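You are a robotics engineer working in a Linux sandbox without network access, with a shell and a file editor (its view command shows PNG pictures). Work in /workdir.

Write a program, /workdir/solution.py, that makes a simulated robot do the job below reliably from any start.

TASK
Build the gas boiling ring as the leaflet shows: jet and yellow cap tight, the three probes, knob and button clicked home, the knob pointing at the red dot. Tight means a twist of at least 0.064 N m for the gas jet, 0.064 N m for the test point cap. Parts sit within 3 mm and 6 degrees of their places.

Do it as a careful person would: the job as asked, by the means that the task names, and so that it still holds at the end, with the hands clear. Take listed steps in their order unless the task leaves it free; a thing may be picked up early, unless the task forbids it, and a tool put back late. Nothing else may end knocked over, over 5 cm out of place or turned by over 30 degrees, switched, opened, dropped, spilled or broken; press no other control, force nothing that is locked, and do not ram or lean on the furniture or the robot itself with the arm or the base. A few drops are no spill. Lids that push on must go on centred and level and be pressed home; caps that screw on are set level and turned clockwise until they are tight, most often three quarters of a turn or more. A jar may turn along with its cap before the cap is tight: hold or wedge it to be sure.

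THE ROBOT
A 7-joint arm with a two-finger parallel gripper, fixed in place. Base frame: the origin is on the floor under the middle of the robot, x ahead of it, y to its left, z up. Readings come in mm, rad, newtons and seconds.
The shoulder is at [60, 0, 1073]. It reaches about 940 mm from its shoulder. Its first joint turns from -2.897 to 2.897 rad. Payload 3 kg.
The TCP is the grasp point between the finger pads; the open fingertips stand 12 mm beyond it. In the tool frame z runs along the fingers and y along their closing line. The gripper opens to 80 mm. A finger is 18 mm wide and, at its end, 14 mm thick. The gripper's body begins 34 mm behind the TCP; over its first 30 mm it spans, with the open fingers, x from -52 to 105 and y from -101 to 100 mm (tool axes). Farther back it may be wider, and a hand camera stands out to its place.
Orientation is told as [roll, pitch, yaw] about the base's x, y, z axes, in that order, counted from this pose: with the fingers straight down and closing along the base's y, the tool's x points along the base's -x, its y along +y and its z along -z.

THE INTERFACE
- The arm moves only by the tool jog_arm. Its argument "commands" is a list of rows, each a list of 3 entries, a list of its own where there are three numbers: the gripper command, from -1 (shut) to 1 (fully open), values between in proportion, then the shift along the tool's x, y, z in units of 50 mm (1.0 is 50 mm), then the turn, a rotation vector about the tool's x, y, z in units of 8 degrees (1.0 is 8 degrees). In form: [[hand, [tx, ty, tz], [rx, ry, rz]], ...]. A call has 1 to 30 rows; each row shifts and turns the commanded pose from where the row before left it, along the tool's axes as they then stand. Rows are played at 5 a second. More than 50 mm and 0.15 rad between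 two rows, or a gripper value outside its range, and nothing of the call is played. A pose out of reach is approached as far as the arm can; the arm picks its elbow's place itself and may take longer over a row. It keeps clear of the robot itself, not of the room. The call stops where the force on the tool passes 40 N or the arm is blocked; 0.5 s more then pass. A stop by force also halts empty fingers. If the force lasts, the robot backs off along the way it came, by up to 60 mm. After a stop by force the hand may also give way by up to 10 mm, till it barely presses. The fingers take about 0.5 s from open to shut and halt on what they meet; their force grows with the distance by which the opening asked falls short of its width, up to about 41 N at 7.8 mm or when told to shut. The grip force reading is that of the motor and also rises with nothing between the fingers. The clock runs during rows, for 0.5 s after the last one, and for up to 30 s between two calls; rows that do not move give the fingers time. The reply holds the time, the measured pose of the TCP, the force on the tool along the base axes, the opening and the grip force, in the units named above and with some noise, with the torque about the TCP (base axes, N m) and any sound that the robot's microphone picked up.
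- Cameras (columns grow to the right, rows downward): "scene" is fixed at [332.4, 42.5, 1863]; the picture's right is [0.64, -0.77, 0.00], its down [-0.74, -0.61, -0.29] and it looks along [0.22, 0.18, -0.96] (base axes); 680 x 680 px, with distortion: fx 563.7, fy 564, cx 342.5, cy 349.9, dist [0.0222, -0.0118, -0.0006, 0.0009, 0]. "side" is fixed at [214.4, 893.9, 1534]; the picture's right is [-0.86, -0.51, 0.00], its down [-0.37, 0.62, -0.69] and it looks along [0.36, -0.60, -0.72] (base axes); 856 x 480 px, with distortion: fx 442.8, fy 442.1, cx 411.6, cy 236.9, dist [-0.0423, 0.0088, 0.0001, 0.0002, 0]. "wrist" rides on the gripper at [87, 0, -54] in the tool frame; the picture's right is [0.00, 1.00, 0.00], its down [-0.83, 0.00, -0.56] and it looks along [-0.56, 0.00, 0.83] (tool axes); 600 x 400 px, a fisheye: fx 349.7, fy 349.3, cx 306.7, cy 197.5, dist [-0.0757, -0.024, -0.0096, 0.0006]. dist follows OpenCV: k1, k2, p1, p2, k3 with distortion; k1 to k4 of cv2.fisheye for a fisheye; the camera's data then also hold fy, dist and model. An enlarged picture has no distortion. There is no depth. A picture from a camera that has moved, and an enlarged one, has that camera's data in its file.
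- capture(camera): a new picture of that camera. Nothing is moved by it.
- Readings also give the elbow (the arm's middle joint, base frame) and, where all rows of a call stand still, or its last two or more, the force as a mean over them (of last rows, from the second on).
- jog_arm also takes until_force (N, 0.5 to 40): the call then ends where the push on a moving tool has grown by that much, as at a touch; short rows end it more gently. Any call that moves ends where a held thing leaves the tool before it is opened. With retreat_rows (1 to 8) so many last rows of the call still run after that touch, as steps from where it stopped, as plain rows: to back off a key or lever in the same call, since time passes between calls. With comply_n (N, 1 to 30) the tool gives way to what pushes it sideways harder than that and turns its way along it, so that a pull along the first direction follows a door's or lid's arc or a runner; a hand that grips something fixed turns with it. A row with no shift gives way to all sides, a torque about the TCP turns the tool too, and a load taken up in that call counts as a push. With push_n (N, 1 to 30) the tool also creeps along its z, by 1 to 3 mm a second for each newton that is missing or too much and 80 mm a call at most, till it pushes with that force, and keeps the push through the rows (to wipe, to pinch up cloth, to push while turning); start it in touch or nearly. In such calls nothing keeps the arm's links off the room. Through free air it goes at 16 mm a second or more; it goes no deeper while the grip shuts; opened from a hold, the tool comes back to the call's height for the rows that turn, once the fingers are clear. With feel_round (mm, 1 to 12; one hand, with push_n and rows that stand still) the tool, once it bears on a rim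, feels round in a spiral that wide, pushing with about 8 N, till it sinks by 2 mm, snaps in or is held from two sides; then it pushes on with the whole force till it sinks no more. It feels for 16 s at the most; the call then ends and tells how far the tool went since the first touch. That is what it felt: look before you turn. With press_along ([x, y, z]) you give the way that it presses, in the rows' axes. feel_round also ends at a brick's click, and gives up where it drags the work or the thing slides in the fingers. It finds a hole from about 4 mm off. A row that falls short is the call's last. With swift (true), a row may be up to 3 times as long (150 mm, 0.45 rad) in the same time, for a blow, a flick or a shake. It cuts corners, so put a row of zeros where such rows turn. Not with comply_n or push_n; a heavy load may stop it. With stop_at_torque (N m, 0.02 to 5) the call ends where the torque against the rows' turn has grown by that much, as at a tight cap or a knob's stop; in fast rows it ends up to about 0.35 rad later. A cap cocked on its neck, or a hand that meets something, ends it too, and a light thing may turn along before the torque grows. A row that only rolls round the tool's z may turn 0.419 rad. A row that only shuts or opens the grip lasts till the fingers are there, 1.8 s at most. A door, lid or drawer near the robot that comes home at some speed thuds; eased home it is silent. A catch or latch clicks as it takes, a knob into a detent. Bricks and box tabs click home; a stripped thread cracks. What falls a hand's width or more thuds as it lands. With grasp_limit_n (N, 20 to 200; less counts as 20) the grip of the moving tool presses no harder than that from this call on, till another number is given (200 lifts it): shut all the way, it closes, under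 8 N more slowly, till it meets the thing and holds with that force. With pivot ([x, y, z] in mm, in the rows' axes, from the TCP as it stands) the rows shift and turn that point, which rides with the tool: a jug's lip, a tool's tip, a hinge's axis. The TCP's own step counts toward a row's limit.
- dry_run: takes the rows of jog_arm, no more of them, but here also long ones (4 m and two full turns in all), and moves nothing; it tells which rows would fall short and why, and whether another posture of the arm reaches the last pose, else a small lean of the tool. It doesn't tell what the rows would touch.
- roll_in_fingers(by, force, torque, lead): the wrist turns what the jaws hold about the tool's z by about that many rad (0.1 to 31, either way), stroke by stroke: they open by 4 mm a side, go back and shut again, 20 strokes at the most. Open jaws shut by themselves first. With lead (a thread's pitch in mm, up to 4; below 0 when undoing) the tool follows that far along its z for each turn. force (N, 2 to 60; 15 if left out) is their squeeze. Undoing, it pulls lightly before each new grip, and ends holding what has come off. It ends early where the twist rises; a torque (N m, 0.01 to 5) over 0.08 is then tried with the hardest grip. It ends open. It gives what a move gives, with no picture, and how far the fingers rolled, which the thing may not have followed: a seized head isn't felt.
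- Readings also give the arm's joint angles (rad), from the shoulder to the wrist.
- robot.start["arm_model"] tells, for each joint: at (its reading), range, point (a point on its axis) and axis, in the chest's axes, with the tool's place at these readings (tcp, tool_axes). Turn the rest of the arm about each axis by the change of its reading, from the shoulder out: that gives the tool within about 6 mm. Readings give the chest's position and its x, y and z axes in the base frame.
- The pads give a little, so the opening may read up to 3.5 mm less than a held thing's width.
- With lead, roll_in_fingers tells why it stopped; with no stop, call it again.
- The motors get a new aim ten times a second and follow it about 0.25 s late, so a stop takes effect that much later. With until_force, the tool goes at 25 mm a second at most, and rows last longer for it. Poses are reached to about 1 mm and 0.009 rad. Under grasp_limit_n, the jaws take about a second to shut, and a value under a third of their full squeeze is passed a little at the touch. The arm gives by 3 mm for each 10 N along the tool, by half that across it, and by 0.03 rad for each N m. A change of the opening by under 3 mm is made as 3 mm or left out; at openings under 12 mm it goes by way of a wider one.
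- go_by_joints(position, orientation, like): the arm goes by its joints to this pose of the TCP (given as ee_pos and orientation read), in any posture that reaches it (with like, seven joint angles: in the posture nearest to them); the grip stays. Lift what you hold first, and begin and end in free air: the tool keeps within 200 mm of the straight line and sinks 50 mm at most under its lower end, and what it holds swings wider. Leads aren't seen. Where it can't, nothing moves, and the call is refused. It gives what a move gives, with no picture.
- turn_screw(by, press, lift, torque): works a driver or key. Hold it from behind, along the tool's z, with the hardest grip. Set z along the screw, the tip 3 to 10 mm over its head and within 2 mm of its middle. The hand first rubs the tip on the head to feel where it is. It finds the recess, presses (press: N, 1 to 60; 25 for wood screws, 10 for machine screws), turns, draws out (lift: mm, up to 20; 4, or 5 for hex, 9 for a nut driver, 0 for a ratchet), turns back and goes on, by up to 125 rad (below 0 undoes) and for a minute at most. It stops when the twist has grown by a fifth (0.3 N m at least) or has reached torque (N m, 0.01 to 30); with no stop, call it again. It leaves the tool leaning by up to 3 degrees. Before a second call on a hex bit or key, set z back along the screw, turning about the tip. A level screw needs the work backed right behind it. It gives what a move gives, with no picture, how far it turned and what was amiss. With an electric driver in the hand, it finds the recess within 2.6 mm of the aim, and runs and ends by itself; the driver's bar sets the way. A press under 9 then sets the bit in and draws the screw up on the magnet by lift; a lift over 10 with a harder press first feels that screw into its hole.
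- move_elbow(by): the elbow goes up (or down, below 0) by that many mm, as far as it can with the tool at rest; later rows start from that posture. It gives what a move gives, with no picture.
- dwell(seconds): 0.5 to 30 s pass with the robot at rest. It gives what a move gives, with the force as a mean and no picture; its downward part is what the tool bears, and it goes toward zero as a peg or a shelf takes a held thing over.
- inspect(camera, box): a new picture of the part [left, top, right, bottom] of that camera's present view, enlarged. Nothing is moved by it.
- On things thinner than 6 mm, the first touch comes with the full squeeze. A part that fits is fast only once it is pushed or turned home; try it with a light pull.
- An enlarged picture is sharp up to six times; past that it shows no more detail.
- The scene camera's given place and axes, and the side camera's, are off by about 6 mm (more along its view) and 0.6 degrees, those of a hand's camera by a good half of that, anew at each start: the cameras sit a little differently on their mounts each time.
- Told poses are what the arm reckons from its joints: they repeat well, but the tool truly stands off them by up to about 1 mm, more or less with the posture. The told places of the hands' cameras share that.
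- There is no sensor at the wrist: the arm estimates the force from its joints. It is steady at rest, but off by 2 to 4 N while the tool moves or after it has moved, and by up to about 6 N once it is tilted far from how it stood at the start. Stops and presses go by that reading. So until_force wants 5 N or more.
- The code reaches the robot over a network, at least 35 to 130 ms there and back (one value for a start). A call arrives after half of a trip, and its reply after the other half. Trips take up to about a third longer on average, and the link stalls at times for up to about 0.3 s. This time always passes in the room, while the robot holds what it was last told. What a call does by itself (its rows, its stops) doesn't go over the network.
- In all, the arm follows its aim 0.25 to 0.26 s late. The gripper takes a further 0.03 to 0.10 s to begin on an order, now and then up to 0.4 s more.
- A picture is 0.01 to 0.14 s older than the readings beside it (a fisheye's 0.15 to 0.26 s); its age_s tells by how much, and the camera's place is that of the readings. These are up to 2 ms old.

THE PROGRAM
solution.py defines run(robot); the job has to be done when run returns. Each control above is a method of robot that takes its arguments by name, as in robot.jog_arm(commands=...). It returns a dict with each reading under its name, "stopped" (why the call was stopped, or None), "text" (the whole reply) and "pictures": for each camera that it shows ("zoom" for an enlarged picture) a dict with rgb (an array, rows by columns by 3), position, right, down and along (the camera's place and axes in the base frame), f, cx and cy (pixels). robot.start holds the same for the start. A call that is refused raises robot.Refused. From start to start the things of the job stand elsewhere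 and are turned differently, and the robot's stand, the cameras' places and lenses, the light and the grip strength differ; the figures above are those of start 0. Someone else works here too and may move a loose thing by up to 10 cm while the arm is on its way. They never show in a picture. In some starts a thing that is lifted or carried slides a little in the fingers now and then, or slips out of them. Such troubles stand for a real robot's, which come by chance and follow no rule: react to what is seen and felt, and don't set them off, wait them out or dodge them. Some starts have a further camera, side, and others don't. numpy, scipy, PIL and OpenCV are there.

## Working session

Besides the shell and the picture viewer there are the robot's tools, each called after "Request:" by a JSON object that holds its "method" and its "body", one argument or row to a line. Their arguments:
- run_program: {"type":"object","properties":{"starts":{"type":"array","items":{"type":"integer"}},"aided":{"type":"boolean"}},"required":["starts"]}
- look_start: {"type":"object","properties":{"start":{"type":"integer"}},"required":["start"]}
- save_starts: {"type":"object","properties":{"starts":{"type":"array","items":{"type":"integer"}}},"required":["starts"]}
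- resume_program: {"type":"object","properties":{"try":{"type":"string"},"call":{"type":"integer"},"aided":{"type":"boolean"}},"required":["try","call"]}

Start 0 reads:
clock: 0.0
ee_pos: [378.9, -194.7, 1051.5]
orientation: [0.0, 0.0, 0.0]
force: [0.0, 0.0, 0.0]
torque: [0.0, 0.0, 0.0]
grip_width: 79.9
finger_force: 0.1
joint angles: [-0.375, -0.525, -0.166, 2.637, -0.098, 1.026, -0.468]
elbow: [-27.0, 20.0, 1386.9]
chest position: [0.0, 0.1, 1073.0]
chest axes: [[1.0, -0.0004, 0.0], [0.0004, 1.0, 0.0], [0.0, 0.0, 1.0]]
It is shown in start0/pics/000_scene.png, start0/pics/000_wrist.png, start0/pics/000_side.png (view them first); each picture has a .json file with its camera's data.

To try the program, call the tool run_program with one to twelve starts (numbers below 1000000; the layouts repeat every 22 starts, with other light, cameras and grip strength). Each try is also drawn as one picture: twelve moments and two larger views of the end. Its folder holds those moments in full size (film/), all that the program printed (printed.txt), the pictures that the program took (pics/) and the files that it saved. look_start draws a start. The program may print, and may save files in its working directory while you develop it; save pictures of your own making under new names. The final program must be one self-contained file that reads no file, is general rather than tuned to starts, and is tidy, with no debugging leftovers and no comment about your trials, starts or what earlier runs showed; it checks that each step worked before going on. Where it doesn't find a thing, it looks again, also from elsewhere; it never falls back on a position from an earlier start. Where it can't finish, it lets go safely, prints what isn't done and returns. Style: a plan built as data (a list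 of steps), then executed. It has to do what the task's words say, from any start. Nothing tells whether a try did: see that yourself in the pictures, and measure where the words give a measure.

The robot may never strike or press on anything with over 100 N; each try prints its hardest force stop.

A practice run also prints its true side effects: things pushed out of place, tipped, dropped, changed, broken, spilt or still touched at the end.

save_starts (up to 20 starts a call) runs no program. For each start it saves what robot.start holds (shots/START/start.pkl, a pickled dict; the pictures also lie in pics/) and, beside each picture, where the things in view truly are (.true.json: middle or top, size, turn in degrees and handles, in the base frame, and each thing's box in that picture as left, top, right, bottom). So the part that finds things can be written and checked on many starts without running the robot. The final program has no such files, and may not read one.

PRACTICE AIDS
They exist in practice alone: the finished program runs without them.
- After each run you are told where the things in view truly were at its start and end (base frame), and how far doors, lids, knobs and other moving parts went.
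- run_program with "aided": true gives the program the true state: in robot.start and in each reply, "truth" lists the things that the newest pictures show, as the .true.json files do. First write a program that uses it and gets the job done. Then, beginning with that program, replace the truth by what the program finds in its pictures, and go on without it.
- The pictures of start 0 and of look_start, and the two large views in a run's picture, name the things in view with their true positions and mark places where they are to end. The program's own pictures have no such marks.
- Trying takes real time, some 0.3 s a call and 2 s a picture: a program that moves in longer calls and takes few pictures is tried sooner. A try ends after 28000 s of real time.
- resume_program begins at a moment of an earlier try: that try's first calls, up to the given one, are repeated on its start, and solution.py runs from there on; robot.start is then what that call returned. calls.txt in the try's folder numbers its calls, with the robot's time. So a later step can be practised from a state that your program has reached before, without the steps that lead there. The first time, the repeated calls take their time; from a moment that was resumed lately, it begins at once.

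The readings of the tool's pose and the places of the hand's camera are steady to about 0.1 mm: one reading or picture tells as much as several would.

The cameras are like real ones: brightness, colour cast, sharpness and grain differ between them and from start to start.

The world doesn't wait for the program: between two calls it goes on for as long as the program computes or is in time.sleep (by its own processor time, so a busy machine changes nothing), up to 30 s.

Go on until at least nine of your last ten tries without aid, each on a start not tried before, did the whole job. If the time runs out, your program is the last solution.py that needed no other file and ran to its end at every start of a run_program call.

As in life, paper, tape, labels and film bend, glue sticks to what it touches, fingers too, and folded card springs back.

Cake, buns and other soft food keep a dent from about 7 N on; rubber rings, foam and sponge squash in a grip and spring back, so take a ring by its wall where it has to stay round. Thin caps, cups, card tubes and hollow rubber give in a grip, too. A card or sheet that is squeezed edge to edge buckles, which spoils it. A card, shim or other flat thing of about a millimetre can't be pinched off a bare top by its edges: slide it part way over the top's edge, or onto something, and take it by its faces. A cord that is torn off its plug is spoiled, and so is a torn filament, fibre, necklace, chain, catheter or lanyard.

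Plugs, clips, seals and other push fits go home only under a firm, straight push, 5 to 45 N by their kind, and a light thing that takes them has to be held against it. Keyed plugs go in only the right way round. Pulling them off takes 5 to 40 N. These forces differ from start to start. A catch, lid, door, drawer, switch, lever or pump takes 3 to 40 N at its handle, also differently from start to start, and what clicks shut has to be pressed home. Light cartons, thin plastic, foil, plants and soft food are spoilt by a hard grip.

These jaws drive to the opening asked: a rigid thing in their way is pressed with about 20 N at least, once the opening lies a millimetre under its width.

```bash
cd /workdir; ls -laR . | head -50; nproc; free -g; python3 -c "import cv2, numpy, scipy; print(cv2.__version__, numpy.__version__, scipy.__version__)"
```

```text
.:
total 16
drwxr-xr-x  4 agent agent 4096 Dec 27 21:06 .
drwxr-xr-x 22 root  root  4096 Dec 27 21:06 ..
drwxr-xr-x  2 agent agent 4096 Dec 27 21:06 pics
drwxr-xr-x  3 agent agent 4096 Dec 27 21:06 start0

./pics:
total 8
drwxr-xr-x 2 agent agent 4096 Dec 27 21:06 .
drwxr-xr-x 4 agent agent 4096 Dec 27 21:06 ..

./start0:
total 12
drwxr-xr-x 3 agent agent 4096 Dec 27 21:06 .
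drwxr-xr-x 4 agent agent 4096 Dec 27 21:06 ..
drwxr-xr-x 2 agent agent 4096 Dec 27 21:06 pics

./start0/pics:
total 1836
drwxr-xr-x 2 agent agent   4096 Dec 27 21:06 .
drwxr-xr-x 3 agent agent   4096 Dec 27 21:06 ..
-rw-r--r-- 1 agent agent    273 Jan  1  1970 000_scene.json
-rw-r--r-- 1 agent agent 741199 Jan  1  1970 000_scene.png
-rw-r--r-- 1 agent agent    275 Jan  1  1970 000_side.json
-rw-r--r-- 1 agent agent 734047 Jan  1  1970 000_side.png
-rw-r--r-- 1 agent agent    272 Jan  1  1970 000_wrist.json
-rw-r--r-- 1 agent agent 377899 Jan  1  1970 000_wrist.png
2
               total        used        free      shared  buff/cache   available
Mem:               3           0           3           0           0           3
Swap:              0           0           0
4.12.0 2.3.5 1.16.1
```

View /workdir/start0/pics/000_scene.png

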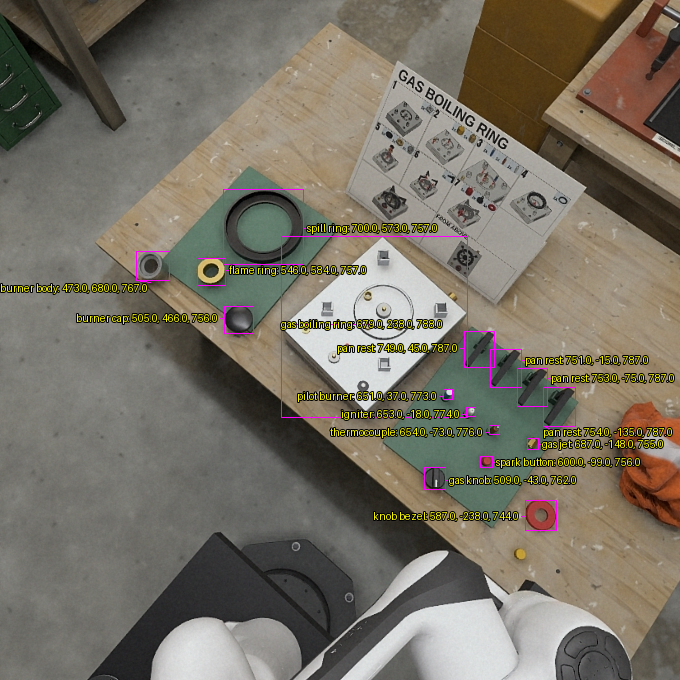

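View /workdir/start0/pics/000_wrist.png

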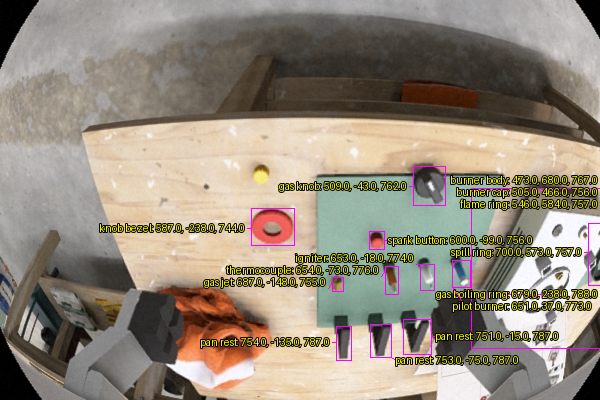

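View /workdir/start0/pics/000_side.png

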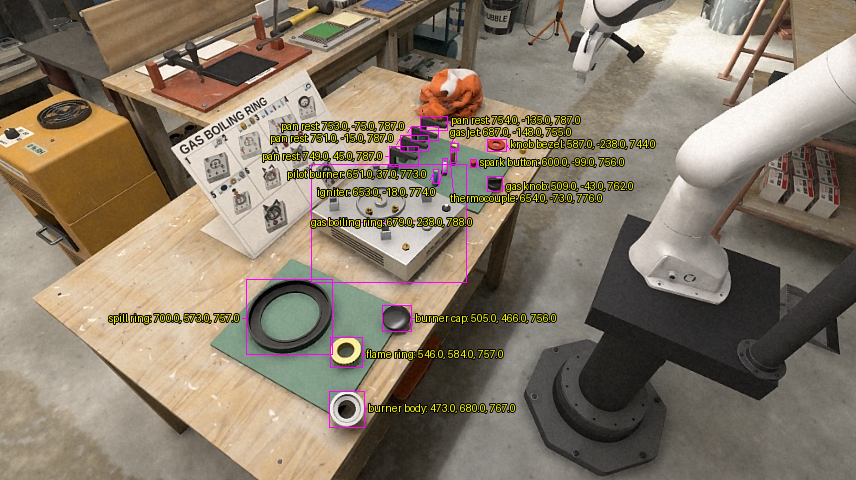

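Request:
{"method": "save_starts", "body": {
  "starts": [0,1,2,3,4,5,6,7,8,9,10]
}}

```text
shots/0: start.pkl, pics/000_scene.true.json, pics/000_wrist.true.json, pics/000_side.true.json
shots/1: start.pkl, pics/000_scene.true.json, pics/000_wrist.true.json, pics/000_side.true.json
shots/2: start.pkl, pics/000_scene.true.json, pics/000_wrist.true.json, pics/000_side.true.json
shots/3: start.pkl, pics/000_scene.true.json, pics/000_wrist.true.json, pics/000_side.true.json
shots/4: start.pkl, pics/000_scene.true.json, pics/000_wrist.true.json, pics/000_side.true.json
shots/5: start.pkl, pics/000_scene.true.json, pics/000_wrist.true.json, pics/000_side.true.json
shots/6: start.pkl, pics/000_scene.true.json, pics/000_wrist.true.json, pics/000_side.true.json
shots/7: start.pkl, pics/000_scene.true.json, pics/000_wrist.true.json, pics/000_side.true.json
shots/8: start.pkl, pics/000_scene.true.json, pics/000_wrist.true.json, pics/000_side.true.json
shots/9: start.pkl, pics/000_scene.true.json, pics/000_wrist.true.json, pics/000_side.true.json
shots/10: start.pkl, pics/000_scene.true.json, pics/000_wrist.true.json, pics/000_side.true.json
```

```bash
cd /workdir; cat start0/pics/*.json; ls -R shots | head -40; pip list 2>/dev/null | head -80
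```

```text
{"position": [332.4, 42.5, 1863.0], "right": [0.6369, -0.771, 0.0], "down": [-0.7388, -0.6103, -0.2859], "along": [0.2205, 0.1821, -0.9582], "f": 563.7, "cx": 342.5, "cy": 349.9, "fy": 564.0, "dist": [0.0222, -0.0118, -0.0006, 0.0009, 0], "model": "radial", "age_s": 0.059}{"position": [214.4, 893.9, 1534.0], "right": [-0.8588, -0.5123, 0.0], "down": [-0.3687, 0.6182, -0.6942], "along": [0.3556, -0.5962, -0.7198], "f": 442.8, "cx": 411.6, "cy": 236.9, "fy": 442.1, "dist": [-0.0423, 0.0088, 0.0001, 0.0002, 0], "model": "radial", "age_s": 0.063}{"position": [291.5, -194.5, 1105.4], "right": [0.0011, 1.0, -0.001], "down": [0.8261, -0.0003, 0.5636], "along": [0.5636, -0.0014, -0.8261], "f": 349.7, "cx": 306.7, "cy": 197.5, "fy": 349.3, "dist": [-0.0757, -0.024, -0.0096, 0.0006], "model": "fisheye", "age_s": 0.172}shots:
0
1
10
2
3
4
5
6
7
8
9

shots/0:
pics
start.pkl

shots/0/pics:
000_scene.json
000_scene.png
000_scene.true.json
000_side.json
000_side.png
000_side.true.json
000_wrist.json
000_wrist.png
000_wrist.true.json

shots/1:
pics
start.pkl

shots/1/pics:
000_scene.json
000_scene.png
000_scene.true.json
000_side.json
000_side.png
000_side.true.json
000_wrist.json
```

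```bash
cd /workdir; cat shots/0/pics/000_scene.true.json; echo; python3 -c "
import pickle
s=pickle.load(open('shots/0/start.pkl','rb'))
for k,v in s.items():
    if k=='pictures':
        for c,p in v.items(): print(c,{a:(b if a!='rgb' else b.shape) for a,b in p.items()})
    else: print(k,v)
"; python3 -m pip list 2>/dev/null | head -50; python3 --version; which gcc g++
```

```text
{"time_s": 0.0, "things": [{"name": "gas boiling ring", "centre": [679.0, 238.0, 788.0], "size": [240.0, 310.0, 96.0], "yaw": -96.0, "tilt": 0, "foot_top_z": [740.0, 836.0], "box": [281, 236, 467, 417]}, {"name": "spill ring", "centre": [700.0, 573.0, 757.0], "size": [173.0, 173.0, 18.0], "yaw": -87.0, "tilt": 0, "foot_top_z": [748.0, 766.0], "box": [223, 189, 303, 264]}, {"name": "burner body", "centre": [473.0, 680.0, 767.0], "size": [58.0, 55.0, 44.0], "yaw": -10.0, "tilt": 15, "foot_top_z": [737.0, 796.0], "box": [136, 251, 169, 280]}, {"name": "flame ring", "centre": [546.0, 584.0, 757.0], "size": [58.0, 55.0, 19.0], "yaw": -156.0, "tilt": 0, "foot_top_z": [748.0, 767.0], "box": [197, 258, 225, 285]}, {"name": "burner cap", "centre": [505.0, 466.0, 756.0], "size": [58.0, 58.0, 16.0], "yaw": 43.0, "tilt": 0, "foot_top_z": [748.0, 764.0], "box": [224, 306, 253, 333]}, {"name": "pan rest", "centre": [749.0, 45.0, 787.0], "size": [81.0, 14.0, 80.0], "yaw": 2.0, "tilt": 2, "foot_top_z": [745.0, 828.0], "box": [464, 331, 494, 367]}, {"name": "pan rest", "centre": [751.0, -15.0, 787.0], "size": [81.0, 14.0, 80.0], "yaw": 2.0, "tilt": 2, "foot_top_z": [745.0, 828.0], "box": [490, 349, 521, 387]}, {"name": "pan rest", "centre": [753.0, -75.0, 787.0], "size": [81.0, 14.0, 80.0], "yaw": 2.0, "tilt": 2, "foot_top_z": [745.0, 828.0], "box": [517, 368, 547, 406]}, {"name": "pan rest", "centre": [754.0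, -135.0, 787.0], "size": [81.0, 14.0, 80.0], "yaw": 2.0, "tilt": 2, "foot_top_z": [745.0, 828.0], "box": [543, 387, 575, 426]}, {"name": "knob bezel", "centre": [587.0, -238.0, 744.0], "size": [56.0, 53.0, 8.0], "yaw": -38.0, "tilt": 0, "foot_top_z": [740.0, 748.0], "box": [525, 500, 556, 530]}, {"name": "gas jet", "centre": [687.0, -148.0, 755.0], "size": [17.0, 15.0, 20.0], "yaw": 91.0, "tilt": 90, "foot_top_z": [748.0, 763.0], "box": [527, 438, 538, 449]}, {"name": "igniter", "centre": [653.0, -18.0, 774.0], "size": [12.0, 12.0, 53.0], "yaw": -88.0, "tilt": 0, "foot_top_z": [748.0, 801.0], "box": [466, 407, 475, 416]}, {"name": "thermocouple", "centre": [654.0, -73.0, 776.0], "size": [12.0, 12.0, 56.0], "yaw": -88.0, "tilt": 0, "foot_top_z": [748.0, 804.0], "box": [489, 425, 499, 434]}, {"name": "pilot burner", "centre": [651.0, 37.0, 773.0], "size": [12.0, 12.0, 50.0], "yaw": -88.0, "tilt": 0, "foot_top_z": [748.0, 798.0], "box": [443, 389, 452, 399]}, {"name": "gas knob", "centre": [509.0, -43.0, 762.0], "size": [40.0, 40.0, 28.0], "yaw": 125.0, "tilt": 0, "foot_top_z": [748.0, 776.0], "box": [424, 467, 445, 489]}, {"name": "spark button", "centre": [600.0, -99.0, 756.0], "size": [18.0, 18.0, 16.0], "yaw": -88.0, "tilt": 0, "foot_top_z": [748.0, 764.0], "box": [480, 456, 492, 467]}]}
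stopped None
text clock: 0.0
ee_pos: [378.9, -194.7, 1051.5]
orientation: [0.0, 0.0, 0.0]
force: [0.0, 0.0, 0.0]
torque: [0.0, 0.0, 0.0]
grip_width: 79.9
finger_force: 0.1
joint angles: [-0.375, -0.525, -0.166, 2.637, -0.098, 1.026, -0.468]
elbow: [-27.0, 20.0, 1386.9]
chest position: [0.0, 0.1, 1073.0]
chest axes: [[1.0, -0.0004, 0.0], [0.0004, 1.0, 0.0], [0.0, 0.0, 1.0]]
clock 0.0
ee_pos [378.9, -194.7, 1051.5]
orientation [0.0, 0.0, 0.0]
force [0.0, 0.0, 0.0]
torque [0.0, 0.0, 0.0]
grip_width 79.9
finger_force 0.1
joint angles [-0.375, -0.525, -0.166, 2.637, -0.098, 1.026, -0.468]
elbow [-27.0, 20.0, 1386.9]
chest position [0.0, 0.1, 1073.0]
chest axes [[1.0, -0.0004, 0.0], [0.0004, 1.0, 0.0], [0.0, 0.0, 1.0]]
scene {'position': array([ 332.4,   42.5, 1863. ]), 'right': array([ 0.6369, -0.771 ,  0.    ]), 'down': array([-0.7388, -0.6103, -0.2859]), 'along': array([ 0.2205,  0.1821, -0.9582]), 'f': 563.7, 'cx': 342.5, 'cy': 349.9, 'fy': 564.0, 'dist': array([ 0.0222, -0.0118, -0.0006,  0.0009,  0.    ]), 'model': 'radial', 'age_s': 0.059, 'rgb': (680, 680, 3)}
wrist {'position': array([ 291.5, -194.5, 1105.4]), 'right': array([ 0.0011,  1.    , -0.001 ]), 'down': array([ 8.261e-01, -3.000e-04,  5.636e-01]), 'along': array([ 0.5636, -0.0014, -0.8261]), 'f': 349.7, 'cx': 306.7, 'cy': 197.5, 'fy': 349.3, 'dist': array([-0.0757, -0.024 , -0.0096,  0.0006]), 'model': 'fisheye', 'age_s': 0.172, 'rgb': (400, 600, 3)}
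side {'position': array([ 214.4,  893.9, 1534. ]), 'right': array([-0.8588, -0.5123,  0.    ]), 'down': array([-0.3687,  0.6182, -0.6942]), 'along': array([ 0.3556, -0.5962, -0.7198]), 'f': 442.8, 'cx': 411.6, 'cy': 236.9, 'fy': 442.1, 'dist': array([-0.0423,  0.0088,  0.0001,  0.0002,  0.    ]), 'model': 'radial', 'age_s': 0.063, 'rgb': (480, 856, 3)}
arm_model {'at': [-0.37437, -0.52604, -0.16563, 2.63719, -0.09704, 1.0259, -0.4674], 'range': [[-2.86234, 2.86234], [-1.72788, 1.72788], [-2.86234, 2.86234], [0.10472, 3.03687], [-2.86234, 2.86234], [-0.57596, 3.12414], [-3.64774, 2.07694]], 'point': [[60.0, 0.0, 0.0], [60.0, 0.0, 0.0], [-87.7, 58.0, 273.3], [-27.2, 19.6, 314.1], [300.4, -154.7, 185.5], [300.4, -154.7, 185.5], [379.0, -194.5, 78.6]], 'axis': [[0.0, 0.0, 1.0], [0.3657, 0.9307, 0.0], [-0.4674, 0.1836, 0.8648], [0.4934, 0.8659, 0.0828], [0.7636, -0.3857, -0.5178], [0.4507, 0.8927, -0.0001], [0.0006, -0.0004, -1.0]], 'slides': [False, False, False, False, False, False, False], 'tcp': [379.1, -194.5, -21.4], 'tool_axes': [[-1.0, 0.0001, -0.0006], [0.0001, 1.0, -0.0004], [0.0006, -0.0004, -1.0]]}
Python 3.13.15which: no gcc in (/usr/local/sbin:/usr/local/bin:/usr/sbin:/usr/bin:/sbin:/bin)
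which: no g++ in (/usr/local/sbin:/usr/local/bin:/usr/sbin:/usr/bin:/sbin:/bin)
```

Request:
{"method": "save_starts", "body": {
  "starts": [11,12,13,14,15,16,17,18,19,20,21]
}}

```text
shots/11: start.pkl, pics/000_scene.true.json, pics/000_wrist.true.json, pics/000_side.true.json
shots/12: start.pkl, pics/000_scene.true.json, pics/000_wrist.true.json, pics/000_side.true.json
shots/13: start.pkl, pics/000_scene.true.json, pics/000_wrist.true.json, pics/000_side.true.json
shots/14: start.pkl, pics/000_scene.true.json, pics/000_wrist.true.json, pics/000_side.true.json
shots/15: start.pkl, pics/000_scene.true.json, pics/000_wrist.true.json, pics/000_side.true.json
shots/16: start.pkl, pics/000_scene.true.json, pics/000_wrist.true.json, pics/000_side.true.json
shots/17: start.pkl, pics/000_scene.true.json, pics/000_wrist.true.json, pics/000_side.true.json
shots/18: start.pkl, pics/000_scene.true.json, pics/000_wrist.true.json, pics/000_side.true.json
shots/19: start.pkl, pics/000_scene.true.json, pics/000_wrist.true.json, pics/000_side.true.json
shots/20: start.pkl, pics/000_scene.true.json, pics/000_wrist.true.json, pics/000_side.true.json
shots/21: start.pkl, pics/000_scene.true.json, pics/000_wrist.true.json, pics/000_side.true.json
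```

```bash
cd /workdir; mkdir -p v; cat > /tmp/m.py <<'E'
import pickle,cv2,numpy as np,json
ims=[]
for i in range(22):
    s=pickle.load(open(f'shots/{i}/start.pkl','rb'))
    p=s['pictures']
    print(i,list(p),s['ee_pos'],s['orientation'],s['chest position'],p['scene']['position'],p['scene']['f'],p['scene']['rgb'].shape,p['wrist']['f'],p['wrist']['rgb'].shape)
    im=cv2.resize(p['scene']['rgb'][:,:,::-1],(500,500),interpolation=cv2.INTER_AREA)
    cv2.putText(im,str(i),(10,30),0,1,(0,0,255),2)
    ims.append(im)
ims+= [np.zeros_like(ims[0])]*2
for k in range(2):
    a=ims[k*12:k*12+12]
    cv2.imwrite(f'v/sc{k}.png',np.vstack([np.hstack(a[j*4:j*4+4]) for j in range(3)]))
E
python3 /tmp/m.py
```

```text
0 ['scene', 'wrist', 'side'] [378.9, -194.7, 1051.5] [0.0, 0.0, 0.0] [0.0, 0.1, 1073.0] [ 332.4   42.5 1863. ] 563.7 (680, 680, 3) 349.7 (400, 600, 3)
1 ['scene', 'wrist', 'side'] [203.6, 325.0, 1039.6] [0.0, 0.002, -0.001] [0.0, -0.1, 1073.0] [ 284.7  239.2 1883.8] 571.5 (680, 680, 3) 349.7 (400, 600, 3)
2 ['scene', 'wrist', 'side'] [175.6, -358.7, 1031.5] [0.0, 0.0, 0.0] [-0.1, -0.0, 1072.9] [ 541.9   56.6 1906.8] 638.1 (680, 680, 3) 349.7 (400, 600, 3)
3 ['scene', 'wrist', 'side'] [500.2, -157.2, 1057.3] [0.0, 0.0, 0.0] [0.1, -0.0, 1073.2] [ 321.9  263.2 1928.6] 651.3 (680, 680, 3) 349.7 (400, 600, 3)
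4 ['scene', 'wrist', 'side'] [524.9, -101.3, 1051.3] [0.0, 0.0, 0.0] [-0.2, 0.2, 1072.9] [ 722.5  459.4 1860.8] 553.7 (680, 680, 3) 349.7 (400, 600, 3)
5 ['scene', 'wrist', 'side'] [330.9, 425.4, 1083.5] [0.0, 0.0, -0.002] [-0.1, 0.0, 1073.1] [ 134.7  392.5 2225.3] 801.8 (680, 680, 3) 349.7 (400, 600, 3)
6 ['scene', 'wrist', 'side'] [402.4, 82.0, 1108.0] [0.0, 0.0, 0.0] [0.1, -0.1, 1073.1] [ 292.   484.  1851.5] 642.5 (680, 680, 3) 349.7 (400, 600, 3)
7 ['scene', 'wrist', 'side'] [338.7, -228.2, 1049.5] [0.0, 0.0, 0.0] [0.0, 0.1, 1072.9] [ 752.7  102.4 1818.4] 606.7 (680, 680, 3) 349.7 (400, 600, 3)
8 ['scene', 'wrist', 'side'] [119.1, 503.0, 1091.7] [0.0, 0.0, 0.002] [-0.2, 0.0, 1073.1] [   3.1  315.1 2263.4] 722.7 (680, 680, 3) 349.7 (400, 600, 3)
9 ['scene', 'wrist', 'side'] [439.4, 205.0, 1031.1] [-0.002, 0.0, 0.0] [-0.0, -0.2, 1073.2] [ 107.3  173.7 2220.4] 858.5 (680, 680, 3) 349.7 (400, 600, 3)
10 ['scene', 'wrist', 'side'] [297.5, 383.2, 1111.9] [0.0, 0.0, 0.0] [-0.0, 0.2, 1073.1] [ 316.4  140.1 1891.6] 604.7 (680, 680, 3) 349.7 (400, 600, 3)
11 ['scene', 'wrist', 'side'] [431.5, -302.5, 1098.0] [0.0, 0.0, 0.0] [0.1, -0.0, 1073.1] [ 207.   162.1 1885.8] 631.7 (680, 680, 3) 349.7 (400, 600, 3)
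12 ['scene', 'wrist', 'side'] [261.3, 395.7, 1047.2] [0.002, -0.002, 0.0] [0.1, -0.0, 1073.0] [ 206.1   87.  2185.3] 771.7 (680, 680, 3) 349.7 (400, 600, 3)
13 ['scene', 'wrist', 'side'] [432.9, 303.2, 1086.0] [0.002, 0.0, 0.0] [-0.0, -0.0, 1073.1] [ 340.6  251.4 1927.6] 586.3 (680, 680, 3) 349.7 (400, 600, 3)
14 ['scene', 'wrist', 'side'] [357.6, 430.7, 1052.8] [0.0, 0.0, 0.002] [-0.0, 0.2, 1073.1] [ 379.3  335.  1915.6] 595.1 (680, 680, 3) 349.7 (400, 600, 3)
15 ['scene', 'wrist', 'side'] [394.1, 114.1, 1101.4] [0.0, 0.002, 0.0] [0.0, 0.1, 1073.2] [ 355.7  639.6 1837.4] 618.0 (680, 680, 3) 349.7 (400, 600, 3)
16 ['scene', 'wrist', 'side'] [404.1, 268.8, 1014.1] [0.0, 0.0, 0.0] [0.1, -0.1, 1073.0] [ 352.3  642.2 1902.6] 581.9 (680, 680, 3) 349.7 (400, 600, 3)
17 ['scene', 'wrist', 'side'] [472.1, -216.1, 1114.3] [0.0, 0.0, 0.0] [0.1, 0.1, 1073.0] [ 173.6  281.5 1918. ] 531.0 (680, 680, 3) 349.7 (400, 600, 3)
18 ['scene', 'wrist', 'side'] [488.5, 81.7, 1026.6] [0.0, 0.0, 0.0] [-0.1, -0.1, 1073.0] [ 370.7 -152.1 1901.5] 627.4 (680, 680, 3) 349.7 (400, 600, 3)
19 ['scene', 'wrist', 'side'] [401.9, 43.1, 1116.3] [-0.002, 0.0, 0.001] [0.2, -0.0, 1072.9] [ 308.1  511.2 1853. ] 649.8 (680, 680, 3) 349.7 (400, 600, 3)
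20 ['scene', 'wrist', 'side'] [356.4, 153.9, 1063.6] [0.0, 0.0, 0.0] [-0.0, 0.3, 1072.9] [ 186.5  167.3 1898.4] 559.7 (680, 680, 3) 349.7 (400, 600, 3)
21 ['scene', 'wrist', 'side'] [392.9, 204.1, 1074.8] [-0.002, 0.002, 0.0] [-0.0, 0.1, 1073.1] [ 220.6  278.6 1891.2] 588.1 (680, 680, 3) 349.7 (400, 600, 3)
```

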